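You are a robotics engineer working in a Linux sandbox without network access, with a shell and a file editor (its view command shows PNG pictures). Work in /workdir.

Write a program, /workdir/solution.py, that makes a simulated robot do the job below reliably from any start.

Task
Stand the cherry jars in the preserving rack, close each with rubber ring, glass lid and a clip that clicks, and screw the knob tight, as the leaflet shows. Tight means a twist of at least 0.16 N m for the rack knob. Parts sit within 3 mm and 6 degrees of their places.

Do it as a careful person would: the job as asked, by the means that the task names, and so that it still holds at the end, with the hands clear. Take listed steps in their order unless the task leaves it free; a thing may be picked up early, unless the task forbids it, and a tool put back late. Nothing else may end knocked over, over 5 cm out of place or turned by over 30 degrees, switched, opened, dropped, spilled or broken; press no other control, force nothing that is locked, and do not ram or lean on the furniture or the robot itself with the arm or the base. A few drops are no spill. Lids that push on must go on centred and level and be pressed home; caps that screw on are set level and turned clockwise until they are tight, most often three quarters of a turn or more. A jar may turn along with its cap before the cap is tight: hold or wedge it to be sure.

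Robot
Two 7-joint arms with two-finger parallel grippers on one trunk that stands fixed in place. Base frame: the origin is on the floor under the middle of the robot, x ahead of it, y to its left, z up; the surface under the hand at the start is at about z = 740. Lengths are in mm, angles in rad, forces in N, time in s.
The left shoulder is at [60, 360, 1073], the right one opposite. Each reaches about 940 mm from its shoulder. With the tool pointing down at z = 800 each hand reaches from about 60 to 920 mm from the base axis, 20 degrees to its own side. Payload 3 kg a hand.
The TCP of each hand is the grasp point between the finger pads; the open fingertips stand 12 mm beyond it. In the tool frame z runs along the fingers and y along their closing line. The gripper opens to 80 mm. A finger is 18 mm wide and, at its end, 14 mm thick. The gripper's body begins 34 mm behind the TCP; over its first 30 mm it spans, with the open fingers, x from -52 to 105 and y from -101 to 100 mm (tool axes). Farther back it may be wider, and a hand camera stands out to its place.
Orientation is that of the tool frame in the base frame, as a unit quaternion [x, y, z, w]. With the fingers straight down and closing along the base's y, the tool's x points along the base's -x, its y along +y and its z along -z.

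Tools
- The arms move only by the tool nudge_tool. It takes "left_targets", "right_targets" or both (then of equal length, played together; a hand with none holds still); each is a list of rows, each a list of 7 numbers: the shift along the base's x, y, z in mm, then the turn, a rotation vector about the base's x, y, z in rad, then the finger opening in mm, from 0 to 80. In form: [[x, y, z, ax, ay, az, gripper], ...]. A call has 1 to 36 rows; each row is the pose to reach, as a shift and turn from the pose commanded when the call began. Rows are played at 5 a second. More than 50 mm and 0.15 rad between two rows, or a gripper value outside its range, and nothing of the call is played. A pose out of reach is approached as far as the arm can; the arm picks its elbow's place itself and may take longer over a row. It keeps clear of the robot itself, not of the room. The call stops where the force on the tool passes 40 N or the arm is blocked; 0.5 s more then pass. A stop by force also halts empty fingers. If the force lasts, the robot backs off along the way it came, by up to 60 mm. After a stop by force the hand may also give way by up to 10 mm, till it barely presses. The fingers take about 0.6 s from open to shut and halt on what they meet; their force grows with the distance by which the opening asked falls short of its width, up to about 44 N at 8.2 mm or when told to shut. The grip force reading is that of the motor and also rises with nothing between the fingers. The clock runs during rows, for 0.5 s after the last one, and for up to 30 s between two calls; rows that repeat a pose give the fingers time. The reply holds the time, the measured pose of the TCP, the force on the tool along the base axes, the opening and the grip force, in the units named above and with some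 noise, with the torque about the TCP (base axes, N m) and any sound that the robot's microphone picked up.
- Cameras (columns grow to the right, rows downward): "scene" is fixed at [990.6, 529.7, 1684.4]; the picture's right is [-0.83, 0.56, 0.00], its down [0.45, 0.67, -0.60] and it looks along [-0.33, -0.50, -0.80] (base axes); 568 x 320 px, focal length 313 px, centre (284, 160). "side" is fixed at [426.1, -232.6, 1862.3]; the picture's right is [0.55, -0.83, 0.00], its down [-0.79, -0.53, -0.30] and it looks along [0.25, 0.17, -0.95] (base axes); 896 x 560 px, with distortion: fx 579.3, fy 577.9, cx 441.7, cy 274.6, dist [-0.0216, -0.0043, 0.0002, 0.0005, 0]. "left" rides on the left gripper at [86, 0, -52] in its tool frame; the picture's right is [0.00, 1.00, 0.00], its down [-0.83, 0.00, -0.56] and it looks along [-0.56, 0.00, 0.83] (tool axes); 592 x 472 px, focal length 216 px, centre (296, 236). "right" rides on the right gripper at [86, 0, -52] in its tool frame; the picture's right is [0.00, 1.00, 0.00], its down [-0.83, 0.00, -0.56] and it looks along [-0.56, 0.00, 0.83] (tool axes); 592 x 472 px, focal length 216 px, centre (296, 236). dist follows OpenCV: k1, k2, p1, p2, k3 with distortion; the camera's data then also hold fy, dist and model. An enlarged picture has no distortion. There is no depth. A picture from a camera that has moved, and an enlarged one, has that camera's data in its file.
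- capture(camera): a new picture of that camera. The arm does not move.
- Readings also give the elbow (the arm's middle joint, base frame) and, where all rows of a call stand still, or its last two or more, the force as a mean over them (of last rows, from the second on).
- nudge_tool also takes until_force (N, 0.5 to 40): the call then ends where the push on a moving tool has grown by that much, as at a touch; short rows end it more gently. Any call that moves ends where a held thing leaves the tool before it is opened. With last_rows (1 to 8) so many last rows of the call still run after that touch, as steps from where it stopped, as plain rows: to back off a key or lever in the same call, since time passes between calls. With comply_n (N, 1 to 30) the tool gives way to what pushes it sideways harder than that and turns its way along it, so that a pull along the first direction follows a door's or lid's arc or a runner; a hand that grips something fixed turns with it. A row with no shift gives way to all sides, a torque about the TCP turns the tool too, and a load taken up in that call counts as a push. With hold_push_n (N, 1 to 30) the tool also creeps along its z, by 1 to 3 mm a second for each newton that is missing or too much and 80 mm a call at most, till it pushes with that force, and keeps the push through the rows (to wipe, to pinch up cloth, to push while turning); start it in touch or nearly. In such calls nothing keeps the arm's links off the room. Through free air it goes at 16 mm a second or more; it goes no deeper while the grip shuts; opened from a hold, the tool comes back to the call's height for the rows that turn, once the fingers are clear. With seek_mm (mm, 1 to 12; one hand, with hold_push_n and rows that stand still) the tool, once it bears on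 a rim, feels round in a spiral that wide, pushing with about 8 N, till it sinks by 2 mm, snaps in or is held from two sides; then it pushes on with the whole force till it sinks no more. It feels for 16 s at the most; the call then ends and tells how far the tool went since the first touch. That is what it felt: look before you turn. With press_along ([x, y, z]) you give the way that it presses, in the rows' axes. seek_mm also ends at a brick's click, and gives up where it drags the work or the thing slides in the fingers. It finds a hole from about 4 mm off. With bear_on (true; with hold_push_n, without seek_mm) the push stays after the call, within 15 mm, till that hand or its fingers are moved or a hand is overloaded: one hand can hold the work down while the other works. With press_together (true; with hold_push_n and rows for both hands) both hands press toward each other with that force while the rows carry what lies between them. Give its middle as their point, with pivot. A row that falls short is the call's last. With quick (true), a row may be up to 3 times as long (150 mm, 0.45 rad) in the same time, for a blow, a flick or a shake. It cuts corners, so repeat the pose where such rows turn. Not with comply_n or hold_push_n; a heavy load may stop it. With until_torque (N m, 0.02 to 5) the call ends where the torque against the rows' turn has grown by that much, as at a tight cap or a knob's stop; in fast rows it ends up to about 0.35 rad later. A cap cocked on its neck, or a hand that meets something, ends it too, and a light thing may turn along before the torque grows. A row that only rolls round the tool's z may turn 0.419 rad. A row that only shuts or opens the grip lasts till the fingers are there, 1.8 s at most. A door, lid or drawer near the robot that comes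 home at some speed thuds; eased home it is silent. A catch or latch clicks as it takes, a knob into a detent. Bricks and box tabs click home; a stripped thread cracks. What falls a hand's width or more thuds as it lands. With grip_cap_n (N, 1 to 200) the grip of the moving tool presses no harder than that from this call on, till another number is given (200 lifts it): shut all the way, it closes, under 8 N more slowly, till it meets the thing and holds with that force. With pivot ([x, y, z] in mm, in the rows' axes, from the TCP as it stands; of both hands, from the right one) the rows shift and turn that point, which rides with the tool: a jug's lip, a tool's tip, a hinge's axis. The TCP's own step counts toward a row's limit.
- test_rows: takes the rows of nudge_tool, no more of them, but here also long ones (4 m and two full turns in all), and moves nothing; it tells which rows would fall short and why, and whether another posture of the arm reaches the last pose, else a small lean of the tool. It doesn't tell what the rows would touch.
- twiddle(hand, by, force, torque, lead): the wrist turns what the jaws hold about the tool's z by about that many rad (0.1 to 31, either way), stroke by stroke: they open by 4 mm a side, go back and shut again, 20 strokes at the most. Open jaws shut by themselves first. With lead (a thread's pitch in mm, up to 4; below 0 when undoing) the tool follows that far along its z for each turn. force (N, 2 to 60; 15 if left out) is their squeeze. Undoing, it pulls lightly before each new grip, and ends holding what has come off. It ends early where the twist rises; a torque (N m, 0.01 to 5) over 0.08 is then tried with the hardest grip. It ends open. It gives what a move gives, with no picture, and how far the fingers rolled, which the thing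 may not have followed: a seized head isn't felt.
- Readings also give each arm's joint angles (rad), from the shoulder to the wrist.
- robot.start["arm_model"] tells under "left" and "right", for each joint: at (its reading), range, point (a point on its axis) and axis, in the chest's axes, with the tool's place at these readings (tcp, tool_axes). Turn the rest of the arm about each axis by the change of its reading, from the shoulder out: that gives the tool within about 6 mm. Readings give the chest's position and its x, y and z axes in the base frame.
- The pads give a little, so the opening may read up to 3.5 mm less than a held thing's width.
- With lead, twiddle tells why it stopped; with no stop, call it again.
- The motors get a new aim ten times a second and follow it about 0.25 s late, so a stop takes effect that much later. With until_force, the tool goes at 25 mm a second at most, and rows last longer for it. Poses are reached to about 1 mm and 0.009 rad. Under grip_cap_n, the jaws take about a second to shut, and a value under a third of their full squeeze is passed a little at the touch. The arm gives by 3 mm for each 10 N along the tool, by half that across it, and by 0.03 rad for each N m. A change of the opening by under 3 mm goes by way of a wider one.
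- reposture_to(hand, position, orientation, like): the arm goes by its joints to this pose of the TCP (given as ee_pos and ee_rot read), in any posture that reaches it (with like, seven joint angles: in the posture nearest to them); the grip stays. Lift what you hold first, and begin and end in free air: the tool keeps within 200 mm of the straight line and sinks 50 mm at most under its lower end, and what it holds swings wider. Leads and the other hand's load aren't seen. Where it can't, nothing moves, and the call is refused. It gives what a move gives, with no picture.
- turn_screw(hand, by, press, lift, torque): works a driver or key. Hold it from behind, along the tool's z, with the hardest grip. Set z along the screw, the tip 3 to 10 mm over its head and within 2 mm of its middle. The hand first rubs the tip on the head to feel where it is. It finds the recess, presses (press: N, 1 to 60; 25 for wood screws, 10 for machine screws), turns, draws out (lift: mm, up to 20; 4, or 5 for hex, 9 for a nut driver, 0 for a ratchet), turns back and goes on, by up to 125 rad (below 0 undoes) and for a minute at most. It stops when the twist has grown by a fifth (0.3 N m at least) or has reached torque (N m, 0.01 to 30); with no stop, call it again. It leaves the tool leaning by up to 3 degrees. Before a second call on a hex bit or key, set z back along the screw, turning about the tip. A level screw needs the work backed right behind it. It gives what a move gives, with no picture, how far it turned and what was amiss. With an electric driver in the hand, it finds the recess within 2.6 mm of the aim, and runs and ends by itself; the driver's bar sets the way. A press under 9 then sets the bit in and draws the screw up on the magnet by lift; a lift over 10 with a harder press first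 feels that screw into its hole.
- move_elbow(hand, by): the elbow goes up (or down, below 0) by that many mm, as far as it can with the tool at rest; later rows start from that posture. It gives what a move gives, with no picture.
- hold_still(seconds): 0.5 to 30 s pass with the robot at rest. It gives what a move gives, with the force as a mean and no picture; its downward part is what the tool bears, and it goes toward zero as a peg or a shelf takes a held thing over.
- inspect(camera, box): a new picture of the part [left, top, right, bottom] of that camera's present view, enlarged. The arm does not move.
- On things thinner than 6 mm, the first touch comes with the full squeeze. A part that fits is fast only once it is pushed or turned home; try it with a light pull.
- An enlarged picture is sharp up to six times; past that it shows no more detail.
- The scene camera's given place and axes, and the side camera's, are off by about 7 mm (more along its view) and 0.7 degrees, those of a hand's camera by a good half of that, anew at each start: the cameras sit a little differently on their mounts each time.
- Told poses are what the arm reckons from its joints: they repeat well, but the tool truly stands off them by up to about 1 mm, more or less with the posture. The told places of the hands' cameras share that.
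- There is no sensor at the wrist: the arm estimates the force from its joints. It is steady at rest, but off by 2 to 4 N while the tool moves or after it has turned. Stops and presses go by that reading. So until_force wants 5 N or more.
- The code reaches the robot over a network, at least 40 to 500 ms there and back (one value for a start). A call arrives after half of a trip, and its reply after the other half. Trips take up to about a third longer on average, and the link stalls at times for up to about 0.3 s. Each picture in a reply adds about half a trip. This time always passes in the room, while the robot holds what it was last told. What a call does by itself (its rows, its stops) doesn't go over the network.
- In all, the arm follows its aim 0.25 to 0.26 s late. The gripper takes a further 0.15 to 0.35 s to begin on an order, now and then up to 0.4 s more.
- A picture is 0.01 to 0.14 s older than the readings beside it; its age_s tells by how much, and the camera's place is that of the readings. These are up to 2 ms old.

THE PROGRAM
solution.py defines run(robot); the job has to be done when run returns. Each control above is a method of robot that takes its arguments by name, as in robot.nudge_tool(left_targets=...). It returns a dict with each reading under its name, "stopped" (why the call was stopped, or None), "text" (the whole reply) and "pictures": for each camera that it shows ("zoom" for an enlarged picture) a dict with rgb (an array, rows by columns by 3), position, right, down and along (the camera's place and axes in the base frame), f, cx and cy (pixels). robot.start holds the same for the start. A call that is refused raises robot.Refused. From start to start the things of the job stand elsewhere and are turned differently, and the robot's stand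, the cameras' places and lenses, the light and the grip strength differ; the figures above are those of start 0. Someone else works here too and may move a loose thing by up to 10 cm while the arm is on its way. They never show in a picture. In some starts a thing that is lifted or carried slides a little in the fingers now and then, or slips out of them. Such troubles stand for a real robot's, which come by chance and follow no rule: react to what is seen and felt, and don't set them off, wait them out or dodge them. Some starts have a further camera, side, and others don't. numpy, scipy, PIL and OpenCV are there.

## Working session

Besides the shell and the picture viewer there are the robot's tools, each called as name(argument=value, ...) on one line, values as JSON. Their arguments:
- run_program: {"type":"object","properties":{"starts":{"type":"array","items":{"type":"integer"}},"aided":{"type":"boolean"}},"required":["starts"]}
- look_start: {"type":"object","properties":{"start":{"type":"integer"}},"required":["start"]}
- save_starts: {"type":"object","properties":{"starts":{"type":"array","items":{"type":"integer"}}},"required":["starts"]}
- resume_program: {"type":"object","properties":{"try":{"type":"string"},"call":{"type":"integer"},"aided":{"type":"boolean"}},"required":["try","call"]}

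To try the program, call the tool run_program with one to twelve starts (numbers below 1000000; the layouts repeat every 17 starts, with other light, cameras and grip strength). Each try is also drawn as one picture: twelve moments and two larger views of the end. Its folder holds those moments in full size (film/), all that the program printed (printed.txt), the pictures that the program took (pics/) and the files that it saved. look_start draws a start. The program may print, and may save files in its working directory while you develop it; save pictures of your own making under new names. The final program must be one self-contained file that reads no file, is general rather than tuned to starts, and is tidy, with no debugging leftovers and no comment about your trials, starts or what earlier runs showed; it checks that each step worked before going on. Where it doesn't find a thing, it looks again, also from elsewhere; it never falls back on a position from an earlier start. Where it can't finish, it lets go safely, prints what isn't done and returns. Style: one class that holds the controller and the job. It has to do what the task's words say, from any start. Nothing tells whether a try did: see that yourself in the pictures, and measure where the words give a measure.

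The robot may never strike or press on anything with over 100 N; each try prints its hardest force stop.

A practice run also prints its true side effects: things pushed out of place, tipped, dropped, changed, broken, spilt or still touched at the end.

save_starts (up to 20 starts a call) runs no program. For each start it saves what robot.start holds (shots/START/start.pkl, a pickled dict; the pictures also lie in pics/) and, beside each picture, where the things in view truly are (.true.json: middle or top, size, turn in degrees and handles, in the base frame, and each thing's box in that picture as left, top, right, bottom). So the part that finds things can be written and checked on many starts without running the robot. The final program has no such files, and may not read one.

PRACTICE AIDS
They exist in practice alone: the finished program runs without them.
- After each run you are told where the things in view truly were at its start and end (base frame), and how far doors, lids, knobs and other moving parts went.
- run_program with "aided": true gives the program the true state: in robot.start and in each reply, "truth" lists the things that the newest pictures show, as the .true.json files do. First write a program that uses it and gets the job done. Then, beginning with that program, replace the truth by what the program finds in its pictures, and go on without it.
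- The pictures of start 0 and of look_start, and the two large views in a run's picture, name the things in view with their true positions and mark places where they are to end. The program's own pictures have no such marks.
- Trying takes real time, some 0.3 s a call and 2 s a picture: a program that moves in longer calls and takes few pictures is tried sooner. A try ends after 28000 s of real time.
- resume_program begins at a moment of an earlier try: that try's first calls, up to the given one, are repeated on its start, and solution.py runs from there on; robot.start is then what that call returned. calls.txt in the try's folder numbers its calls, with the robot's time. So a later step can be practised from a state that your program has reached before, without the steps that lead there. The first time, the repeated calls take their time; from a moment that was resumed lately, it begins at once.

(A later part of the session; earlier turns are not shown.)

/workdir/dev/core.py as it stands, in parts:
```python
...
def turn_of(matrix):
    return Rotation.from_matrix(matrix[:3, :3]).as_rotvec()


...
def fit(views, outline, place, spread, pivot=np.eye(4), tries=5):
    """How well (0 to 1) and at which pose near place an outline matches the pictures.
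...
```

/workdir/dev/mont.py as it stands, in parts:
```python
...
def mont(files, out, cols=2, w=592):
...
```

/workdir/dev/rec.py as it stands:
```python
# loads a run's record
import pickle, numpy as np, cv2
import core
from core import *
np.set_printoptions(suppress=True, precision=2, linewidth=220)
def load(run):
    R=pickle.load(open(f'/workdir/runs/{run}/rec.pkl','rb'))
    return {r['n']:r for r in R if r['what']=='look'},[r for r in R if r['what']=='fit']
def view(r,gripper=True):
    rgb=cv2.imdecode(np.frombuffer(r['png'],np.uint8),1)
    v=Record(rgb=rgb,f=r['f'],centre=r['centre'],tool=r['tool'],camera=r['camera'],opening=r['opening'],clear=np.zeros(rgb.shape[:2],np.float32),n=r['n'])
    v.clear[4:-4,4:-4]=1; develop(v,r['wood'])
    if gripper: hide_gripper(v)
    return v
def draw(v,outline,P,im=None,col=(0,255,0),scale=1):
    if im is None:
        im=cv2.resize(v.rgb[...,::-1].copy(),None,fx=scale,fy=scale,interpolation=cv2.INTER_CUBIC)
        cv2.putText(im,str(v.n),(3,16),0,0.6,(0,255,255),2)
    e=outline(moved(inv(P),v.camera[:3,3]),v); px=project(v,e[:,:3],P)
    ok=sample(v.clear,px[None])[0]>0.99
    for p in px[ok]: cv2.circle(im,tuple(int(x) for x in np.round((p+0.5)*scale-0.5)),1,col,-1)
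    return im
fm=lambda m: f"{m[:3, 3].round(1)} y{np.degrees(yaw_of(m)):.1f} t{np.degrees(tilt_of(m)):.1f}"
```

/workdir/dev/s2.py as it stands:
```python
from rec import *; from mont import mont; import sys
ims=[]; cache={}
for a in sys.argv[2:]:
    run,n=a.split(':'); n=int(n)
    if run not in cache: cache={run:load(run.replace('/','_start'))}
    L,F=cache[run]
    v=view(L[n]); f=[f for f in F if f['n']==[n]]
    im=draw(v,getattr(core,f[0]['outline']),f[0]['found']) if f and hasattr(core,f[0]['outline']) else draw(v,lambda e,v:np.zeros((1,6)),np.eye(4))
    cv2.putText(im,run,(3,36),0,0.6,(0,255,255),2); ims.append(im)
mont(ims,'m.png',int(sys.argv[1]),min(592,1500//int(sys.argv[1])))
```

run_program(starts=[34,35,36,37,38,39,40,41,42,43,44,46])

```text
start 34: the program ran to its end; ended at 1130 s after 456 calls; force stops 0; side effects: none; picture: runs/012_start34/film.png
truly, at the start (base frame, mm): preserving rack middle [697.0, 10.0, 813.0], turned -91.0 degrees; small cherry jar middle [534.0, 75.0, 780.0], turned -2.0 degrees; rubber jar ring middle [554.0, -222.0, 757.0], turned -13.0 degrees; glass jar lid middle [883.0, -150.0, 746.0], turned -10.0 degrees; small cherry jar middle [774.0, 397.0, 780.0], turned 148.0 degrees; rubber jar ring middle [550.0, -296.0, 757.0], turned 7.0 degrees; glass jar lid middle [666.0, -482.0, 746.0], turned -80.0 degrees; small cherry jar middle [627.0, 491.0, 780.0], turned 169.0 degrees; rubber jar ring middle [545.0, -371.0, 757.0], turned 2.0 degrees; glass jar lid middle [846.0, -319.0, 746.0], turned 149.0 degrees; small cherry jar middle [817.0, 266.0, 780.0], turned 169.0 degrees; rubber jar ring middle [541.0, -447.0, 757.0], turned -18.0 degrees; glass jar lid middle [688.0, -305.0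, 746.0], turned -59.0 degrees; spring clip middle [529.0, -57.0, 761.0], turned 132.0 degrees; spring clip middle [713.0, 189.0, 761.0], turned -170.0 degrees; spring clip middle [841.0, 158.0, 761.0], turned -120.0 degrees
truly, at the end (base frame, mm): preserving rack middle [698.0, 10.0, 813.0], turned -91.0 degrees; small cherry jar middle [651.0, -34.0, 784.0], turned 26.0 degrees; rubber jar ring middle [747.0, 60.0, 817.0], turned 48.0 degrees; glass jar lid middle [744.0, 57.0, 825.0], turned -32.0 degrees; small cherry jar middle [743.0, -36.0, 784.0], turned 66.0 degrees; rubber jar ring middle [747.0, -33.0, 817.0], turned 32.0 degrees; glass jar lid middle [743.0, -35.0, 825.0], turned -72.0 degrees; small cherry jar middle [745.0, 56.0, 784.0], turned 147.0 degrees; rubber jar ring middle [658.0, 61.0, 817.0], turned 30.0 degrees; glass jar lid middle [651.0, -33.0, 825.0], turned 148.0 degrees; small cherry jar middle [654.0, 58.0, 784.0], turned 179.0 degrees; rubber jar ring middle [647.0, -30.0, 817.0], turned 142.0 degrees; glass jar lid middle [654.0, 59.0, 825.0], turned -60.0 degrees; spring clip middle [651.0, -34.0, 826.0], turned 89.0 degrees; spring clip middle [654.0, 58.0, 826.0], turned -91.0 degrees; spring clip middle [745.0, 56.0, 826.0], turned -91.0 degrees
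setback 43 the jar is not where it was seen
setback 151 the ring does not go onto its seat

start 35: the program ran to its end; ended at 1292 s after 499 calls; force stops 0; side effects: none; picture: runs/012_start35/film.png
truly, at the start (base frame, mm): preserving rack middle [804.0, -71.0, 813.0], turned -67.0 degrees; small cherry jar middle [908.0, 297.0, 780.0], turned 97.0 degrees; rubber jar ring middle [565.0, -188.0, 757.0], turned -11.0 degrees; glass jar lid middle [897.0, -365.0, 746.0], turned 165.0 degrees; small cherry jar middle [644.0, 128.0, 780.0], turned -180.0 degrees; rubber jar ring middle [563.0, -261.0, 757.0], turned 9.0 degrees; glass jar lid middle [873.0, -271.0, 746.0], turned 49.0 degrees; small cherry jar middle [695.0, 306.0, 780.0], turned 77.0 degrees; rubber jar ring middle [562.0, -337.0, 757.0], turned 4.0 degrees; glass jar lid middle [622.0, 9.0, 746.0], turned -12.0 degrees; small cherry jar middle [592.0, 226.0, 780.0], turned -130.0 degrees; rubber jar ring middle [560.0, -413.0, 757.0], turned -16.0 degrees; glass jar lid middle [727.0, -301.0, 746.0], turned -67.0 degrees; spring clip middle [512.0, 287.0, 761.0], turned 127.0 degrees; spring clip middle [853.0, 201.0, 761.0], turned -74.0 degrees; spring clip middle [612.0, 395.0, 761.0], turned 83.0 degrees
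truly, at the end (base frame, mm): preserving rack middle [743.0, -105.0, 813.0], turned -67.0 degrees; small cherry jar middle [720.0, -166.0, 784.0], turned 60.0 degrees; rubber jar ring middle [688.0, -83.0, 817.0], turned -9.0 degrees; glass jar lid middle [683.0, -82.0, 825.0], turned 158.0 degrees; small cherry jar middle [803.0, -130.0, 784.0], turned 134.0 degrees; rubber jar ring middle [801.0, -134.0, 817.0], turned -123.0 degrees; glass jar lid middle [720.0, -167.0, 825.0], turned 72.0 degrees; small cherry jar middle [767.0, -45.0, 784.0], turned 30.0 degrees; rubber jar ring middle [765.0, -49.0, 817.0], turned -126.0 degrees; glass jar lid middle [767.0, -45.0, 825.0], turned 21.0 degrees; small cherry jar middle [683.0, -81.0, 784.0], turned 173.0 degrees; rubber jar ring middle [716.0, -165.0, 817.0], turned 165.0 degrees; glass jar lid middle [803.0, -130.0, 825.0], turned -13.0 degrees; spring clip middle [803.0, -130.0, 826.0], turned 114.0 degrees; spring clip middle [720.0, -166.0, 826.0], turned -66.0 degrees; spring clip middle [683.0, -81.0, 826.0], turned 114.0 degrees
setback 203 the ring does not go onto its seat

start 36: the program ran to its end; ended at 1136 s after 406 calls; force stops 0; side effects: none; picture: runs/012_start36/film.png
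truly, at the start (base frame, mm): preserving rack middle [449.0, -79.0, 813.0], turned 77.0 degrees; small cherry jar middle [672.0, 85.0, 780.0], turned 60.0 degrees; rubber jar ring middle [435.0, -299.0, 757.0], turned -8.0 degrees; glass jar lid middle [571.0, -384.0, 746.0], turned 105.0 degrees; small cherry jar middle [393.0, 387.0, 780.0], turned -120.0 degrees; rubber jar ring middle [437.0, -373.0, 757.0], turned 12.0 degrees; glass jar lid middle [756.0, -424.0, 746.0], turned 137.0 degrees; small cherry jar middle [721.0, -89.0, 780.0], turned -99.0 degrees; rubber jar ring middle [440.0, -448.0, 757.0], turned 7.0 degrees; glass jar lid middle [624.0, -222.0, 746.0], turned -83.0 degrees; small cherry jar middle [489.0, 104.0, 780.0], turned 65.0 degrees; rubber jar ring middle [443.0, -525.0, 757.0], turned -13.0 degrees; glass jar lid middle [636.0, -470.0, 746.0], turned -96.0 degrees; spring clip middle [622.0, -10.0, 761.0], turned -5.0 degrees; spring clip middle [472.0, 291.0, 761.0], turned 117.0 degrees; spring clip middle [715.0, 195.0, 761.0], turned 26.0 degrees
truly, at the end (base frame, mm): preserving rack middle [449.0, -80.0, 813.0], turned 77.0 degrees; small cherry jar middle [394.0, -115.0, 784.0], turned 66.0 degrees; rubber jar ring middle [488.0, -139.0, 817.0], turned -46.0 degrees; glass jar lid middle [485.0, -135.0, 825.0], turned 93.0 degrees; small cherry jar middle [484.0, -135.0, 784.0], turned 137.0 degrees; rubber jar ring middle [412.0, -28.0, 817.0], turned -156.0 degrees; glass jar lid middle [394.0, -115.0, 825.0], turned -135.0 degrees; small cherry jar middle [505.0, -45.0, 784.0], turned -41.0 degrees; rubber jar ring middle [399.0, -114.0, 817.0], turned 19.0 degrees; glass jar lid middle [416.0, -26.0, 825.0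], turned -16.0 degrees; small cherry jar middle [415.0, -25.0, 784.0], turned 83.0 degrees; rubber jar ring middle [502.0, -42.0, 817.0], turned 131.0 degrees; glass jar lid middle [505.0, -45.0, 825.0], turned -8.0 degrees; spring clip middle [394.0, -115.0, 826.0], turned -103.0 degrees; spring clip middle [415.0, -25.0, 826.0], turned 77.0 degrees; spring clip middle [505.0, -45.0, 826.0], turned 78.0 degrees
setback 155 the ring does not go onto its seat

start 37: the program ran to its end; ended at 979 s after 379 calls; force stops 0; side effects: none; picture: runs/012_start37/film.png
truly, at the start (base frame, mm): preserving rack middle [581.0, 3.0, 813.0], turned -93.0 degrees; small cherry jar middle [527.0, 185.0, 780.0], turned 39.0 degrees; rubber jar ring middle [424.0, -135.0, 757.0], turned -10.0 degrees; glass jar lid middle [574.0, -285.0, 746.0], turned 85.0 degrees; small cherry jar middle [679.0, 221.0, 780.0], turned -164.0 degrees; rubber jar ring middle [423.0, -209.0, 757.0], turned 10.0 degrees; glass jar lid middle [754.0, -146.0, 746.0], turned -10.0 degrees; small cherry jar middle [741.0, 26.0, 780.0], turned 60.0 degrees; rubber jar ring middle [423.0, -284.0, 757.0], turned 5.0 degrees; glass jar lid middle [519.0, -444.0, 746.0], turned -27.0 degrees; small cherry jar middle [411.0, 501.0, 780.0], turned 56.0 degrees; rubber jar ring middle [422.0, -360.0, 757.0], turned -15.0 degrees; glass jar lid middle [716.0, -260.0, 746.0], turned -38.0 degrees; spring clip middle [386.0, 20.0, 761.0], turned -92.0 degrees; spring clip middle [447.0, 185.0, 761.0], turned -101.0 degrees; spring clip middle [702.0, 383.0, 761.0], turned -18.0 degrees
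truly, at the end (base frame, mm): preserving rack middle [581.0, 3.0, 813.0], turned -94.0 degrees; small cherry jar middle [533.0, -40.0, 784.0], turned 54.0 degrees; rubber jar ring middle [536.0, -42.0, 817.0], turned -38.0 degrees; glass jar lid middle [539.0, 50.0, 825.0], turned 70.0 degrees; small cherry jar middle [625.0, -46.0, 784.0], turned 113.0 degrees; rubber jar ring middle [629.0, -44.0, 817.0], turned 29.0 degrees; glass jar lid middle [532.0, -39.0, 825.0], turned -34.0 degrees; small cherry jar middle [539.0, 51.0, 784.0], turned 86.0 degrees; rubber jar ring middle [543.0, 52.0, 817.0], turned 26.0 degrees; glass jar lid middle [630.0, 45.0, 825.0], turned -21.0 degrees; small cherry jar middle [630.0, 45.0, 784.0], turned 40.0 degrees; rubber jar ring middle [627.0, 48.0, 817.0], turned 139.0 degrees; glass jar lid middle [625.0, -47.0, 825.0], turned -53.0 degrees; spring clip middle [533.0, -40.0, 826.0], turned -94.0 degrees; spring clip middle [539.0, 51.0, 826.0], turned -94.0 degrees; spring clip middle [625.0, -46.0, 826.0], turned -94.0 degrees
setback 28 the jar is not where it was seen

start 38: the program ran to its end; ended at 1082 s after 408 calls; force stops 0; side effects: none; picture: runs/012_start38/film.png
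truly, at the start (base frame, mm): preserving rack middle [594.0, -78.0, 813.0], turned -95.0 degrees; small cherry jar middle [796.0, 169.0, 780.0], turned 73.0 degrees; rubber jar ring middle [508.0, -284.0, 757.0], turned -10.0 degrees; glass jar lid middle [750.0, -323.0, 746.0], turned -137.0 degrees; small cherry jar middle [647.0, 98.0, 780.0], turned 11.0 degrees; rubber jar ring middle [508.0, -357.0, 757.0], turned 10.0 degrees; glass jar lid middle [782.0, -195.0, 746.0], turned -3.0 degrees; small cherry jar middle [431.0, -14.0, 780.0], turned -114.0 degrees; rubber jar ring middle [508.0, -433.0, 757.0], turned 5.0 degrees; glass jar lid middle [653.0, -248.0, 746.0], turned -76.0 degrees; small cherry jar middle [503.0, 129.0, 780.0], turned -57.0 degrees; rubber jar ring middle [508.0, -509.0, 757.0], turned -15.0 degrees; glass jar lid middle [659.0, -497.0, 746.0], turned -145.0 degrees; spring clip middle [686.0, 245.0, 761.0], turned -5.0 degrees; spring clip middle [572.0, 232.0, 761.0], turned -134.0 degrees; spring clip middle [458.0, 279.0, 761.0], turned 92.0 degrees
truly, at the end (base frame, mm): preserving rack middle [594.0, -78.0, 813.0], turned -95.0 degrees; small cherry jar middle [644.0, -37.0, 784.0], turned 78.0 degrees; rubber jar ring middle [543.0, -116.0, 817.0], turned 116.0 degrees; glass jar lid middle [552.0, -28.0, 825.0], turned -141.0 degrees; small cherry jar middle [545.0, -120.0, 784.0], turned 44.0 degrees; rubber jar ring middle [640.0, -125.0, 817.0], turned 29.0 degrees; glass jar lid middle [636.0, -128.0, 825.0], turned -17.0 degrees; small cherry jar middle [552.0, -29.0, 784.0], turned -69.0 degrees; rubber jar ring middle [556.0, -27.0, 817.0], turned 26.0 degrees; glass jar lid middle [545.0, -121.0, 825.0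], turned -131.0 degrees; small cherry jar middle [636.0, -128.0, 784.0], turned -122.0 degrees; rubber jar ring middle [640.0, -35.0, 817.0], turned 137.0 degrees; glass jar lid middle [644.0, -38.0, 825.0], turned -140.0 degrees; spring clip middle [636.0, -128.0, 826.0], turned 86.0 degrees; spring clip middle [545.0, -120.0, 826.0], turned -95.0 degrees; spring clip middle [552.0, -29.0, 826.0], turned 86.0 degrees
setback 181 the ring does not go onto its seat

start 39: the program ran to its end; ended at 1111 s after 460 calls; force stops 1, the hardest at 40 N; side effects: none; picture: runs/012_start39/film.png
truly, at the start (base frame, mm): preserving rack middle [523.0, 4.0, 813.0], turned -83.0 degrees; small cherry jar middle [591.0, 287.0, 780.0], turned -79.0 degrees; rubber jar ring middle [383.0, -174.0, 757.0], turned -15.0 degrees; glass jar lid middle [701.0, 54.0, 746.0], turned -35.0 degrees; small cherry jar middle [491.0, 421.0, 780.0], turned -19.0 degrees; rubber jar ring middle [377.0, -247.0, 757.0], turned 5.0 degrees; glass jar lid middle [484.0, -174.0, 746.0], turned -177.0 degrees; small cherry jar middle [427.0, 235.0, 780.0], turned 132.0 degrees; rubber jar ring middle [370.0, -322.0, 757.0], turned 0.0 degrees; glass jar lid middle [627.0, -246.0, 746.0], turned -141.0 degrees; small cherry jar middle [338.0, 315.0, 780.0], turned -99.0 degrees; rubber jar ring middle [363.0, -398.0, 757.0], turned -20.0 degrees; glass jar lid middle [568.0, -339.0, 746.0], turned -39.0 degrees; spring clip middle [613.0, 192.0, 761.0], turned -76.0 degrees; spring clip middle [456.0, 325.0, 761.0], turned 41.0 degrees; spring clip middle [633.0, 391.0, 761.0], turned -157.0 degrees
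truly, at the end (base frame, mm): preserving rack middle [523.0, 3.0, 813.0], turned -83.0 degrees; small cherry jar middle [563.0, 56.0, 784.0], turned -142.0 degrees; rubber jar ring middle [572.0, -33.0, 817.0], turned 149.0 degrees; glass jar lid middle [473.0, 44.0, 825.0], turned -58.0 degrees; small cherry jar middle [575.0, -36.0, 784.0], turned -22.0 degrees; rubber jar ring middle [487.0, -44.0, 817.0], turned 40.0 degrees; glass jar lid middle [484.0, -48.0, 825.0], turned 151.0 degrees; small cherry jar middle [472.0, 44.0, 784.0], turned 89.0 degrees; rubber jar ring middle [476.0, 47.0, 817.0], turned 38.0 degrees; glass jar lid middle [576.0, -35.0, 825.0], turned -144.0 degrees; small cherry jar middle [484.0, -48.0, 784.0], turned -82.0 degrees; rubber jar ring middle [559.0, 59.0, 817.0], turned 149.0 degrees; glass jar lid middle [563.0, 56.0, 825.0], turned -32.0 degrees; spring clip middle [472.0, 44.0, 826.0], turned -83.0 degrees; spring clip middle [563.0, 56.0, 826.0], turned 97.0 degrees; spring clip middle [484.0, -48.0, 826.0], turned -83.0 degrees
setback 120 the ring does not go onto its seat
setback 149 the ring is not where it was seen
setback 210 the ring does not go onto its seat

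start 40: the program ran to its end; ended at 1816 s after 963 calls; force stops 1, the hardest at 40 N; side effects: none; picture: runs/012_start40/film.png
truly, at the start (base frame, mm): preserving rack middle [695.0, -104.0, 813.0], turned -90.0 degrees; small cherry jar middle [468.0, -97.0, 780.0], turned -72.0 degrees; rubber jar ring middle [498.0, -231.0, 757.0], turned -20.0 degrees; glass jar lid middle [653.0, -414.0, 746.0], turned -53.0 degrees; small cherry jar middle [566.0, 157.0, 780.0], turned 158.0 degrees; rubber jar ring middle [486.0, -303.0, 757.0], turned 0.0 degrees; glass jar lid middle [695.0, -574.0, 746.0], turned 148.0 degrees; small cherry jar middle [726.0, 157.0, 780.0], turned -111.0 degrees; rubber jar ring middle [473.0, -377.0, 757.0], turned -5.0 degrees; glass jar lid middle [771.0, -264.0, 746.0], turned -150.0 degrees; small cherry jar middle [620.0, 66.0, 780.0], turned 24.0 degrees; rubber jar ring middle [460.0, -453.0, 757.0], turned -25.0 degrees; glass jar lid middle [470.0, -604.0, 746.0], turned -83.0 degrees; spring clip middle [444.0, 107.0, 761.0], turned 115.0 degrees; spring clip middle [629.0, 256.0, 761.0], turned -78.0 degrees; spring clip middle [552.0, 240.0, 761.0], turned 146.0 degrees
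truly, at the end (base frame, mm): preserving rack middle [695.0, -104.0, 813.0], turned -90.0 degrees; small cherry jar middle [741.0, -151.0, 784.0], turned -102.0 degrees; rubber jar ring middle [652.0, -155.0, 817.0], turned -34.0 degrees; glass jar lid middle [648.0, -57.0, 825.0], turned -16.0 degrees; small cherry jar middle [741.0, -59.0, 784.0], turned 177.0 degrees; rubber jar ring middle [652.0, -55.0, 817.0], turned 31.0 degrees; glass jar lid middle [741.0, -60.0, 825.0], turned 166.0 degrees; small cherry jar middle [649.0, -151.0, 784.0], turned -92.0 degrees; rubber jar ring middle [744.0, -148.0, 817.0], turned 35.0 degrees; glass jar lid middle [648.0, -152.0, 825.0], turned -121.0 degrees; small cherry jar middle [649.0, -58.0, 784.0], turned 52.0 degrees; rubber jar ring middle [738.0, -57.0, 817.0], turned 142.0 degrees; glass jar lid middle [740.0, -151.0, 825.0], turned -75.0 degrees; spring clip middle [741.0, -59.0, 826.0], turned 90.0 degrees; spring clip middle [621.0, 61.0, 761.0], turned -120.0 degrees; spring clip middle [741.0, -151.0, 826.0], turned 89.0 degrees
setback 121 the ring does not go onto its seat
setback 306 the clip is not where it was seen
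setback 329 the hand was stopped: stopped in row 7 (right hand): the held thing left the tool; the commanded pose is now t
setback 361 no clip is where a hand can take it
setback 413 the clip is not where it was seen
setback 495 the clip does not go onto its seat
setback 518 no clip is where a hand can take it
setback 604 the clip does not go onto its seat
setback 627 no clip is where a hand can take it
setback 718 the clip does not go onto its seat
setback 814 the clip does not go onto its seat
setback 837 no clip is where a hand can take it
setback 923 the clip does not go onto its seat
setback 946 no clip is where a hand can take it
setback 959 no clip is where a hand can take it
Not done:
1 x clip, 1 x knob
no clip is where a hand can take it

start 41: the program ran to its end; ended at 915 s after 388 calls; force stops 0; side effects: none; picture: runs/012_start41/film.png
truly, at the start (base frame, mm): preserving rack middle [607.0, -101.0, 813.0], turned -91.0 degrees; small cherry jar middle [721.0, 235.0, 780.0], turned -119.0 degrees; rubber jar ring middle [517.0, -284.0, 757.0], turned -6.0 degrees; glass jar lid middle [627.0, -381.0, 746.0], turned -176.0 degrees; small cherry jar middle [741.0, 70.0, 780.0], turned 85.0 degrees; rubber jar ring middle [521.0, -357.0, 757.0], turned 14.0 degrees; glass jar lid middle [767.0, -423.0, 746.0], turned -97.0 degrees; small cherry jar middle [450.0, -63.0, 780.0], turned -171.0 degrees; rubber jar ring middle [526.0, -432.0, 757.0], turned 9.0 degrees; glass jar lid middle [662.0, -525.0, 746.0], turned -102.0 degrees; small cherry jar middle [595.0, 345.0, 780.0], turned 178.0 degrees; rubber jar ring middle [531.0, -508.0, 757.0], turned -11.0 degrees; glass jar lid middle [695.0, -279.0, 746.0],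 turned 117.0 degrees; spring clip middle [612.0, 211.0, 761.0], turned -60.0 degrees; spring clip middle [521.0, 86.0, 761.0], turned 21.0 degrees; spring clip middle [436.0, 294.0, 761.0], turned 41.0 degrees
truly, at the end (base frame, mm): preserving rack middle [607.0, -101.0, 813.0], turned -91.0 degrees; small cherry jar middle [654.0, -56.0, 784.0], turned -110.0 degrees; rubber jar ring middle [559.0, -53.0, 817.0], turned 145.0 degrees; glass jar lid middle [652.0, -147.0, 825.0], turned -176.0 degrees; small cherry jar middle [562.0, -55.0, 784.0], turned 104.0 degrees; rubber jar ring middle [658.0, -52.0, 817.0], turned 31.0 degrees; glass jar lid middle [560.0, -146.0, 825.0], turned -98.0 degrees; small cherry jar middle [560.0, -147.0, 784.0], turned -132.0 degrees; rubber jar ring middle [564.0, -144.0, 817.0], turned 30.0 degrees; glass jar lid middle [654.0, -54.0, 825.0], turned -83.0 degrees; small cherry jar middle [652.0, -148.0, 784.0], turned 87.0 degrees; rubber jar ring middle [649.0, -145.0, 817.0], turned 143.0 degrees; glass jar lid middle [562.0, -54.0, 825.0], turned 136.0 degrees; spring clip middle [654.0, -56.0, 826.0], turned -90.0 degrees; spring clip middle [562.0, -55.0, 826.0], turned 90.0 degrees; spring clip middle [560.0, -147.0, 826.0], turned 89.0 degrees

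start 42: the program ran to its end; ended at 1249 s after 509 calls; force stops 0; side effects: none; picture: runs/012_start42/film.png
truly, at the start (base frame, mm): preserving rack middle [554.0, -172.0, 813.0], turned -88.0 degrees; small cherry jar middle [735.0, 75.0, 780.0], turned -122.0 degrees; rubber jar ring middle [458.0, -351.0, 757.0], turned -15.0 degrees; glass jar lid middle [685.0, -444.0, 746.0], turned -54.0 degrees; small cherry jar middle [747.0, -24.0, 780.0], turned 65.0 degrees; rubber jar ring middle [453.0, -424.0, 757.0], turned 5.0 degrees; glass jar lid middle [767.0, -564.0, 746.0], turned 23.0 degrees; small cherry jar middle [717.0, -122.0, 780.0], turned 88.0 degrees; rubber jar ring middle [447.0, -499.0, 757.0], turned 0.0 degrees; glass jar lid middle [423.0, 8.0, 746.0], turned -45.0 degrees; small cherry jar middle [627.0, 12.0, 780.0], turned 7.0 degrees; rubber jar ring middle [441.0, -576.0, 757.0], turned -20.0 degrees; glass jar lid middle [555.0, -416.0, 746.0], turned 77.0 degrees; spring clip middle [388.0, 227.0, 761.0], turned 65.0 degrees; spring clip middle [541.0, 36.0, 761.0], turned 52.0 degrees; spring clip middle [454.0, 124.0, 761.0], turned 107.0 degrees
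truly, at the end (base frame, mm): preserving rack middle [554.0, -172.0, 813.0], turned -88.0 degrees; small cherry jar middle [600.0, -125.0, 784.0], turned -91.0 degrees; rubber jar ring middle [596.0, -124.0, 817.0], turned 149.0 degrees; glass jar lid middle [685.0, -444.0, 746.0], turned -54.0 degrees; small cherry jar middle [507.0, -127.0, 784.0], turned 37.0 degrees; rubber jar ring middle [511.0, -124.0, 817.0], turned 45.0 degrees; glass jar lid middle [767.0, -564.0, 746.0], turned 23.0 degrees; small cherry jar middle [602.0, -217.0, 784.0], turned 139.0 degrees; rubber jar ring middle [514.0, -216.0, 817.0], turned 34.0 degrees; glass jar lid middle [423.0, 8.0, 746.0], turned -45.0 degrees; small cherry jar middle [510.0, -218.0, 784.0], turned -21.0 degrees; rubber jar ring middle [599.0, -215.0, 817.0], turned 145.0 degrees; glass jar lid middle [602.0, -217.0, 825.0], turned 89.0 degrees; spring clip middle [388.0, 227.0, 761.0], turned 65.0 degrees; spring clip middle [541.0, 36.0, 761.0], turned 52.0 degrees; spring clip middle [454.0, 124.0, 761.0], turned 107.0 degrees
setback 182 the ring does not go onto its seat
setback 211 the fingers met something on their way round the ring
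setback 267 the lid is not where it was seen
setback 306 the lid is not where it was seen
setback 324 the lid is not where it was seen
setback 342 the lid is not where it was seen
setback 360 the lid is not where it was seen
setback 378 the lid is not where it was seen
setback 396 the lid is not where it was seen
setback 414 the lid is not where it was seen
setback 432 the lid is not where it was seen
setback 450 the lid is not where it was seen
setback 468 the lid is not where it was seen
setback 486 the lid is not where it was seen
setback 504 the lid is not where it was seen
Not done:
3 x lid, 4 x clip, 1 x knob
the lid is not where it was seen

start 43: the program ran to its end; ended at 1167 s after 439 calls; force stops 0; side effects: none; picture: runs/012_start43/film.png
truly, at the start (base frame, mm): preserving rack middle [681.0, -92.0, 813.0], turned -91.0 degrees; small cherry jar middle [617.0, 272.0, 780.0], turned 26.0 degrees; rubber jar ring middle [568.0, -278.0, 757.0], turned -6.0 degrees; glass jar lid middle [832.0, -407.0, 746.0], turned 95.0 degrees; small cherry jar middle [700.0, 145.0, 780.0], turned -169.0 degrees; rubber jar ring middle [572.0, -351.0, 757.0], turned 14.0 degrees; glass jar lid middle [834.0, -180.0, 746.0], turned 90.0 degrees; small cherry jar middle [872.0, 133.0, 780.0], turned -56.0 degrees; rubber jar ring middle [577.0, -426.0, 757.0], turned 9.0 degrees; glass jar lid middle [729.0, -296.0, 746.0], turned -80.0 degrees; small cherry jar middle [518.0, -152.0, 780.0], turned 132.0 degrees; rubber jar ring middle [582.0, -503.0, 757.0], turned -11.0 degrees; glass jar lid middle [815.0, -571.0, 746.0], turned -160.0 degrees; spring clip middle [683.0, 64.0, 761.0], turned 17.0 degrees; spring clip middle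 [517.0, 135.0, 761.0], turned -114.0 degrees; spring clip middle [522.0, 301.0, 761.0], turned -178.0 degrees
truly, at the end (base frame, mm): preserving rack middle [681.0, -92.0, 813.0], turned -91.0 degrees; small cherry jar middle [729.0, -47.0, 784.0], turned -55.0 degrees; rubber jar ring middle [631.0, -134.0, 817.0], turned 145.0 degrees; glass jar lid middle [638.0, -45.0, 825.0], turned 94.0 degrees; small cherry jar middle [637.0, -45.0, 784.0], turned -140.0 degrees; rubber jar ring middle [733.0, -44.0, 817.0], turned 32.0 degrees; glass jar lid middle [727.0, -138.0, 825.0], turned 129.0 degrees; small cherry jar middle [635.0, -137.0, 784.0], turned -26.0 degrees; rubber jar ring middle [641.0, -42.0, 817.0], turned 30.0 degrees; glass jar lid middle [730.0, -46.0, 825.0], turned -91.0 degrees; small cherry jar middle [727.0, -139.0, 784.0], turned 111.0 degrees; rubber jar ring middle [724.0, -135.0, 817.0], turned 143.0 degrees; glass jar lid middle [635.0, -136.0, 825.0], turned -141.0 degrees; spring clip middle [637.0, -45.0, 826.0], turned 89.0 degrees; spring clip middle [727.0, -139.0, 826.0], turned -91.0 degrees; spring clip middle [635.0, -137.0, 826.0], turned -91.0 degrees
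setback 106 the fingers did not close on the jar
setback 125 the jar is not where it was seen

start 44: the program ran to its end; ended at 1145 s after 406 calls; force stops 0; side effects: none; picture: runs/012_start44/film.png
truly, at the start (base frame, mm): preserving rack middle [618.0, -150.0, 813.0], turned -90.0 degrees; small cherry jar middle [527.0, 232.0, 780.0], turned -180.0 degrees; rubber jar ring middle [474.0, -334.0, 757.0], turned 1.0 degrees; glass jar lid middle [640.0, -603.0, 746.0], turned -113.0 degrees; small cherry jar middle [650.0, 89.0, 780.0], turned 177.0 degrees; rubber jar ring middle [488.0, -406.0, 757.0], turned 21.0 degrees; glass jar lid middle [777.0, -223.0, 746.0], turned -4.0 degrees; small cherry jar middle [781.0, -108.0, 780.0], turned -75.0 degrees; rubber jar ring middle [502.0, -480.0, 757.0], turned 16.0 degrees; glass jar lid middle [442.0, -177.0, 746.0], turned -41.0 degrees; small cherry jar middle [736.0, 18.0, 780.0], turned 176.0 degrees; rubber jar ring middle [516.0, -556.0, 757.0], turned -4.0 degrees; glass jar lid middle [808.0, -517.0, 746.0], turned 97.0 degrees; spring clip middle [453.0, 7.0, 761.0], turned 94.0 degrees; spring clip middle [522.0, -18.0, 761.0], turned -166.0 degrees; spring clip middle [473.0, 354.0, 761.0], turned -115.0 degrees
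truly, at the end (base frame, mm): preserving rack middle [618.0, -150.0, 813.0], turned -90.0 degrees; small cherry jar middle [664.0, -103.0, 784.0], turned -141.0 degrees; rubber jar ring middle [660.0, -100.0, 817.0], turned 146.0 degrees; glass jar lid middle [663.0, -196.0, 825.0], turned -92.0 degrees; small cherry jar middle [572.0, -195.0, 784.0], turned 167.0 degrees; rubber jar ring middle [577.0, -193.0, 817.0], turned 34.0 degrees; glass jar lid middle [664.0, -102.0, 825.0], turned -34.0 degrees; small cherry jar middle [663.0, -196.0, 784.0], turned -124.0 degrees; rubber jar ring middle [567.0, -107.0, 817.0], turned -149.0 degrees; glass jar lid middle [571.0, -105.0, 825.0], turned -70.0 degrees; small cherry jar middle [572.0, -105.0, 784.0], turned 146.0 degrees; rubber jar ring middle [660.0, -194.0, 817.0], turned 141.0 degrees; glass jar lid middle [573.0, -196.0, 825.0], turned 108.0 degrees; spring clip middle [663.0, -196.0, 826.0], turned 91.0 degrees; spring clip middle [572.0, -105.0, 826.0], turned -90.0 degrees; spring clip middle [664.0, -103.0, 826.0], turned -90.0 degrees
setback 119 the ring does not go onto its seat

start 46: the program ran to its end; ended at 945 s after 371 calls; force stops 0; side effects: none; picture: runs/012_start46/film.png
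truly, at the start (base frame, mm): preserving rack middle [621.0, 39.0, 813.0], turned -89.0 degrees; small cherry jar middle [779.0, 153.0, 780.0], turned -7.0 degrees; rubber jar ring middle [472.0, -173.0, 757.0], turned -7.0 degrees; glass jar lid middle [709.0, -128.0, 746.0], turned 9.0 degrees; small cherry jar middle [680.0, 343.0, 780.0], turned 110.0 degrees; rubber jar ring middle [476.0, -246.0, 757.0], turned 13.0 degrees; glass jar lid middle [733.0, -238.0, 746.0], turned 4.0 degrees; small cherry jar middle [456.0, 132.0, 780.0], turned 165.0 degrees; rubber jar ring middle [480.0, -322.0, 757.0], turned 8.0 degrees; glass jar lid middle [581.0, -128.0, 746.0], turned -110.0 degrees; small cherry jar middle [661.0, 217.0, 780.0], turned -88.0 degrees; rubber jar ring middle [484.0, -398.0, 757.0], turned -12.0 degrees; glass jar lid middle [675.0, -314.0, 746.0], turned 90.0 degrees; spring clip middle [526.0, 530.0, 761.0], turned 135.0 degrees; spring clip middle [594.0, 205.0, 761.0], turned -58.0 degrees; spring clip middle [474.0, 291.0, 761.0], turned 126.0 degrees
truly, at the end (base frame, mm): preserving rack middle [621.0, 39.0, 813.0], turned -89.0 degrees; small cherry jar middle [669.0, -6.0, 784.0], turned -6.0 degrees; rubber jar ring middle [580.0, 80.0, 821.0], turned -31.0 degrees; glass jar lid middle [709.0, -128.0, 746.0], turned 9.0 degrees; small cherry jar middle [666.0, 85.0, 784.0], turned -9.0 degrees; rubber jar ring middle [579.0, -5.0, 817.0], turned 35.0 degrees; glass jar lid middle [733.0, -238.0, 746.0], turned 4.0 degrees; small cherry jar middle [575.0, 84.0, 784.0], turned -164.0 degrees; rubber jar ring middle [673.0, -3.0, 817.0], turned 33.0 degrees; glass jar lid middle [581.0, -128.0, 746.0], turned -110.0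 degrees; small cherry jar middle [576.0, -7.0, 784.0], turned -126.0 degrees; rubber jar ring middle [663.0, 88.0, 817.0], turned 145.0 degrees; glass jar lid middle [675.0, -314.0, 746.0], turned 90.0 degrees; spring clip middle [526.0, 530.0, 761.0], turned 135.0 degrees; spring clip middle [594.0, 205.0, 761.0], turned -58.0 degrees; spring clip middle [474.0, 291.0, 761.0], turned 126.0 degrees
setback 184 the ring is not on its seat
setback 198 no loose ring is in sight
setback 211 no loose ring is in sight
setback 224 no loose ring is in sight
setback 237 no loose ring is in sight
setback 250 no loose ring is in sight
setback 263 no loose ring is in sight
setback 276 no loose ring is in sight
setback 289 no loose ring is in sight
setback 302 no loose ring is in sight
setback 315 no loose ring is in sight
setback 328 no loose ring is in sight
setback 341 no loose ring is in sight
setback 354 no loose ring is in sight
setback 367 no loose ring is in sight
Not done:
1 x ring, 4 x lid, 4 x clip, 1 x knob
no loose ring is in sight
```

```bash
cd /workdir/runs; ls 012_start34; awk '/put_on ring/{p=1} p{print} /SETBACK 151/{exit}' 012_start34/log.txt | cut -c1-170 | tail -48; sed -n '/SETBACK 151/,+16p' 012_start34/log.txt | cut -c1-170
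```

```text
calls.txt
film
film.png
log.txt
pics
printed.txt
rec.pkl
solution.py
put_on ring 0
    142 nudge 325.7 l [548.9, -219.3, 926.6] F [-1.3, 0.0, -0.1] w 54.0 12.6 
    143 nudge 328.5 l [743.7, 57.5, 927.3] F [-2.9, 1.0, 0.0] w 54.0 12.5 
    144 nudge 331.0 l [743.5, 57.4, 884.7] F [-0.4, 0.0, 0.0] w 54.0 12.4 
measure_load
  fit measure_load ring_outline [145] q0.37 [743.3  55.2 874.1] y-33.9 t3.3 d [ 1.86 -1.01 -0.98] [2.35 1.6  0.03]
    146 nudge 334.0 l [743.4, 57.1, 872.0] F [0.1, -0.5, 0.8] w 54.0 12.3 
measure_load
  fit measure_load ring_outline [147] q0.37 [743.1  51.3 859.3] y-33.9 t0.4 d [ 3.44 -4.1  -3.13] [-0.01  0.02 -0.  ]
    148 nudge 337.4 l [742.9, 57.8, 897.1] F [-0.5, 0.0, -2.1] w 54.0 12.7 
measure_load
  fit measure_load ring_outline [149] q0.34 [742.7  58.  890.1] y-33.9 t1.8 d [0.06 1.24 2.33] [1.32 1.01 0.05]
    150 nudge 340.6 l [743.3, 57.7, 879.3] F [1.1, 0.8, 0.8] w 54.0 12.2 
measure_load
  fit measure_load ring_outline [151] q0.31 [742.5  56.2 869.2] y-33.9 t0.5 d [ 0.56 -0.91 -0.78] [-0.46 -0.25  0.  ]
SETBACK 151 the ring does not go onto its seat
SETBACK 151 the ring does not go onto its seat
free_hand
    152 nudge 343.4 l [743.4, 57.7, 879.5] F [1.3, 0.4, 0.0] w 54.0 12.2 
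    153 nudge 344.6 l [743.5, 57.6, 927.2] F [2.0, 0.5, 0.7] w 54.0 12.2 
set_down [602.8 163.1 749.4] y-17.3 t0.2
    154 nudge 347.5 l [602.8, 162.6, 927.4] F [6.5, -0.8, 5.5] w 54.0 12.1 
    155 nudge 353.6 l [603.1, 162.7, 794.4] F [-0.9, 0.1, 0.2] w 54.0 12.3 
measure_load
  fit measure_load ring_outline [156] q0.35 [603.9 163.7 785.8] y39.9 t2.3 d [1.06 0.17 0.69] [1.75 1.29 0.02]
    157 nudge 357.2 l [603.2, 162.9, 764.2] F [0.1, -0.2, -0.1] w 54.0 11.8 
    158 nudge 359.3 l [603.0, 162.9, 752.2] F [-0.4, -1.0, 1.5] w 54.0 12.6 stopped in row 8 (left hand): the force on the tool changed by as much as was asked; the comma
    159 nudge 360.9 l [603.0, 162.8, 752.2] F [-0.6, -0.9, 1.6] w 64.1 0.1 
    160 nudge 362.9 l [602.9, 163.4, 926.8] F [0.3, 1.0, 2.3] w 64.1 0.0 
survey 2
    161 nudge 365.3 l [543.5, 386.0, 1150.2] F [0.5, -0.9, 1.0] w 64.1 0.1 
    163 nudge 367.7 l [684.0, 184.9, 1149.8] F [0.3, -0.4, 1.7] w 64.1 0.0 
    165 nudge 369.9 l [524.1, -5.3, 1150.4] F [0.3, 0.0, 2.0] w 64.1 0.1 
```

```bash
cd /workdir/dev; grep -h "fit measure_load ring" ../runs/012_*/log.txt | awk '{print $5}' | sort | uniq -c | tr '\n' ' '; python3 s2.py 3 012/34:145 012/34:147 012/34:156 012/36:149 012/38:175 012/44:113
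```

```text
      1 q0.31       4 q0.33       7 q0.34      13 q0.35       3 q0.36       3 q0.37       3 q0.38       2 q0.39       3 q0.40       4 q0.41       4 q0.43       1 q0.44       2 q0.45       1 q0.47       1 q0.48       1 q0.49       1 q0.50       2 q0.51       1 q0.52       1 q0.53       1 q0.55       2 q0.57       1 q0.58       2 q0.60       1 q0.61       1 q0.62       3 q0.64       3 q0.65       1 q0.66       1 q0.69       1 q0.70       2 q0.71       2 q0.72       2 q0.73       2 q0.74       3 q0.75       2 q0.76       1 q0.77       3 q0.78       3 q0.79       1 q0.80       1 q0.81       1 q0.83       1 q0.84 
```

View /workdir/dev/m.png

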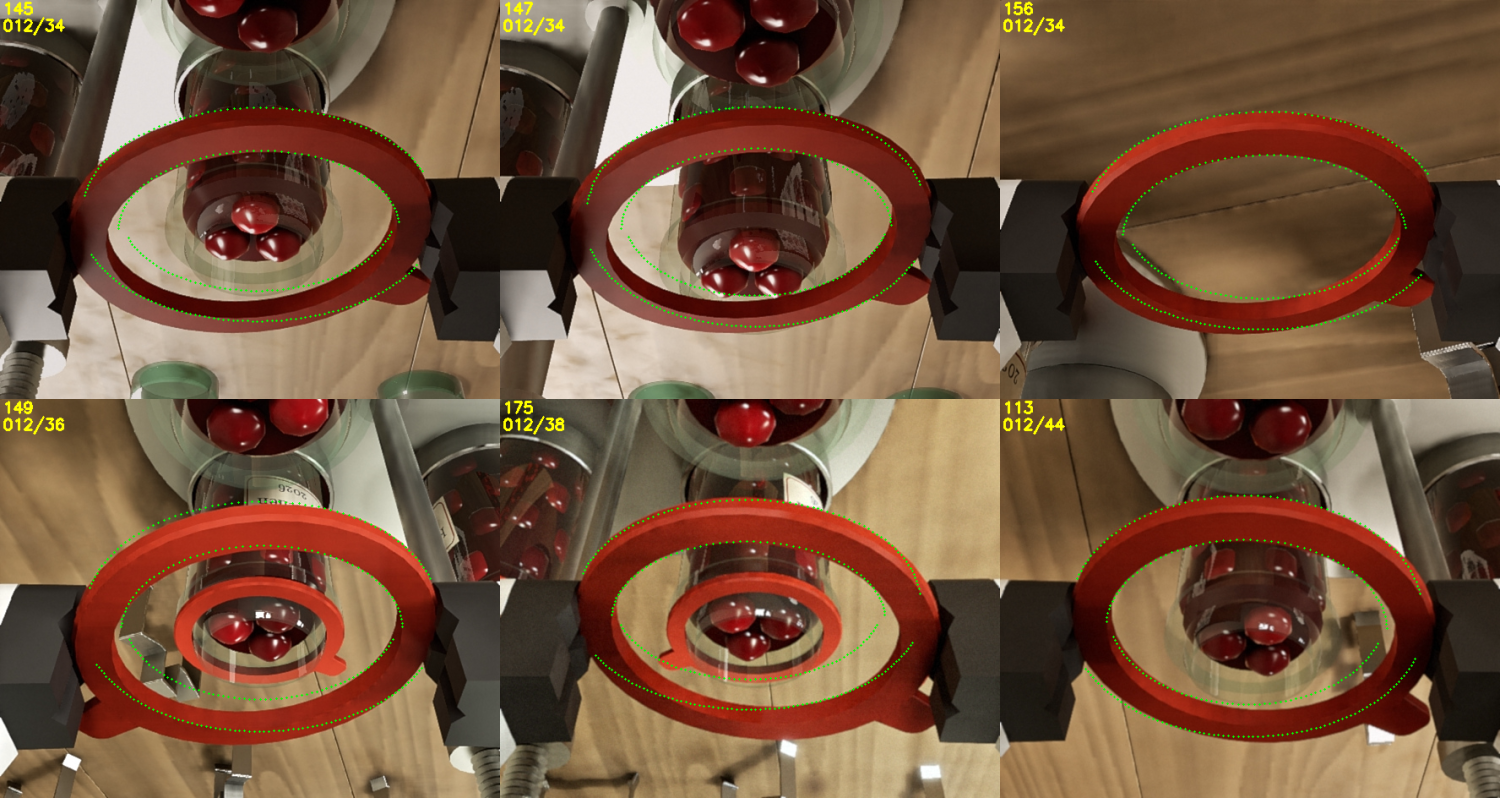

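```bash
cd /workdir/dev; cat > t10.py <<'E'
from rec import *; from mont import mont; import sys
ims=[]
for a in sys.argv[1:]:
    run,n=a.split(':'); n=int(n); L,F=load(run.replace('/','_start')); v=view(L[n]); f=[f for f in F if f['n']==[n]][0]
    P=f['place']; pv=f['args'][0]
    best=None
    for sp in [(5,0.5,9,0.005,0.15,0.02),(5,2,9,0.005,0.15,0.02),(5,2,6,0.1,0.15,0.0),(9,2,6,0.0,0.3,0.0)]:
        q,Q=fit([v],ring_outline,P,sp,pv,tries=12); d=inv(P@pv)@Q@pv
        print(a,sp,'q%.2f'%q,d[:3,3],np.degrees(turn_of(d)),'held',(inv(v.tool)@Q)[:3,3],'w',v.opening)
        if best is None or q>best[0]: best=q,Q
    ims.append(draw(v,ring_outline,best[1]))
mont(ims,'m.png',3,500)
E
python3 t10.py 012/34:145 012/36:149 012/38:175; sed -n '/^pick left ring/,/put_on ring 0/p' ../runs/012_start34/log.txt | head -24 | cut -c1-170
```

```text
012/34:145 (5, 0.5, 9, 0.005, 0.15, 0.02) q0.36 [ 1.4   0.42 -2.26] [-0.1   6.9   0.06] held [-1.15  0.42 11.64] w 54.0
012/34:145 (5, 2, 9, 0.005, 0.15, 0.02) q0.42 [ 1.66  1.32 -0.64] [-0.01  2.96 -0.03] held [-1.64  1.32 10.03] w 54.0
012/34:145 (5, 2, 6, 0.1, 0.15, 0.0) q0.80 [-0.17  0.09  1.62] [-3.82  1.84 -0.  ] held [ 0.14 -0.14  7.78] w 54.0
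012/34:145 (9, 2, 6, 0.0, 0.3, 0.0) q0.41 [ 1.89  1.28 -0.84] [-0.    2.88 -0.  ] held [-1.87  1.29 10.23] w 54.0
012/36:149 (5, 0.5, 9, 0.005, 0.15, 0.02) q0.39 [ 2.85  0.73 -3.03] [-0.03  2.36 -0.03] held [-2.66  0.72 12.51] w 54.0
012/36:149 (5, 2, 9, 0.005, 0.15, 0.02) q0.40 [ 2.86  0.86 -2.95] [-0.02  2.37  0.01] held [-2.66  0.86 12.44] w 54.0
012/36:149 (5, 2, 6, 0.1, 0.15, 0.0) q0.83 [ 0.16 -0.01  1.36] [-4.34 -2.33 -0.  ] held [-0.25 -0.28  8.13] w 54.0
012/36:149 (9, 2, 6, 0.0, 0.3, 0.0) q0.40 [ 3.19  0.89 -3.22] [-0.    2.15 -0.  ] held [-3.01  0.88 12.71] w 54.0
012/38:175 (5, 0.5, 9, 0.005, 0.15, 0.02) q0.37 [-2.48  0.04  4.54] [0.1  1.26 0.04] held [2.61 0.04 5.06] w 54.0
012/38:175 (5, 2, 9, 0.005, 0.15, 0.02) q0.38 [ 1.59 -1.22 -2.35] [ 0.02  3.02 -0.  ] held [-1.34 -1.22 11.95] w 54.0
012/38:175 (5, 2, 6, 0.1, 0.15, 0.0) q0.76 [-0.44 -0.14  1.36] [ 4.7  -2.03 -0.  ] held [0.37 0.15 8.23] w 54.0
012/38:175 (9, 2, 6, 0.0, 0.3, 0.0) q0.41 [ 9.77  2.5  -2.68] [0.  0.3 0. ] held [-9.69  2.5  12.29] w 54.0
pick left ring [ 550.4 -221.5  756. ] y-13.0 t0.0 [ 550.4 -221.5  765.5] y-70.1 t0.0
    134 nudge 308.0 l [649.6, -33.1, 927.5] F [-0.9, 0.6, -1.2] w 69.6 0.0 
    135 nudge 310.8 l [550.2, -221.1, 926.4] F [-4.5, 3.3, -4.4] w 69.6 0.0 
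    136 nudge 317.3 l [551.1, -221.8, 785.8] F [-1.5, -2.7, -0.2] w 69.6 0.1 
  fit pick ring_outline [137] q0.83 [ 548.6 -219.4  755.9] y-13.0 t0.0 d [-2.13  1.62 -0.12] [0. 0. 0.]
  colour ring 0.86
take ring [ 548.6 -219.4  756. ] y-12.0 t0.0 [ 548.6 -219.4  765.5] y-69.6 t0.0
    138 nudge 318.9 l [549.0, -219.7, 784.9] F [0.0, -0.9, -1.1] w 69.6 0.1 
    139 nudge 320.1 l [548.0, -219.3, 774.8] F [1.1, -1.1, -1.6] w 69.6 0.1 
    140 nudge 321.5 l [548.8, -219.2, 765.3] F [-1.2, -0.7, 0.9] w 69.6 0.0 
    141 nudge 323.7 l [548.8, -219.2, 765.4] F [-1.5, 0.1, -0.3] w 54.0 12.5 
put_on ring 0
pick left ring [601.4 164.6 740. ] y39.0 t0.0 [601.4 164.6 749.5] y-100.3 t0.0
    232 nudge 515.6 r [653.4, 58.9, 927.4] F [1.1, -0.2, 0.2] w 63.8 0.1 
    233 nudge 519.8 r [449.7, -560.2, 1149.7] F [-2.5, 4.2, 0.5] w 63.8 0.0 
    234 nudge 523.6 l [601.3, 164.0, 927.1] F [-4.9, 3.3, -4.3] w 70.1 0.2 
    235 nudge 530.8 l [601.4, 165.3, 769.0] F [-0.1, -0.1, -0.8] w 70.1 0.0 
  fit pick ring_outline [236] q0.81 [602.9 163.  740.1] y39.0 t0.0 d [ 0.09 -2.16  0.13] [ 0. -0. -0.]
  colour ring 0.8
take ring [602.9 163.  740. ] y40.0 t0.0 [602.9 163.  749.5] y-99.8 t0.0
    237 nudge 532.5 l [603.4, 163.0, 769.2] F [0.1, 1.2, -1.3] w 70.1 0.0 
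    238 nudge 533.5 l [602.8, 163.3, 758.6] F [0.0, -1.0, -0.4] w 70.1 0.0 
    239 nudge 534.9 l [602.8, 162.9, 752.2] F [-1.8, 0.6, 5.4] w 70.3 1.0 
    240 nudge 535.9 l [602.7, 162.4, 753.1] F [0.9, 0.8, -0.6] w 70.1 0.0 
```

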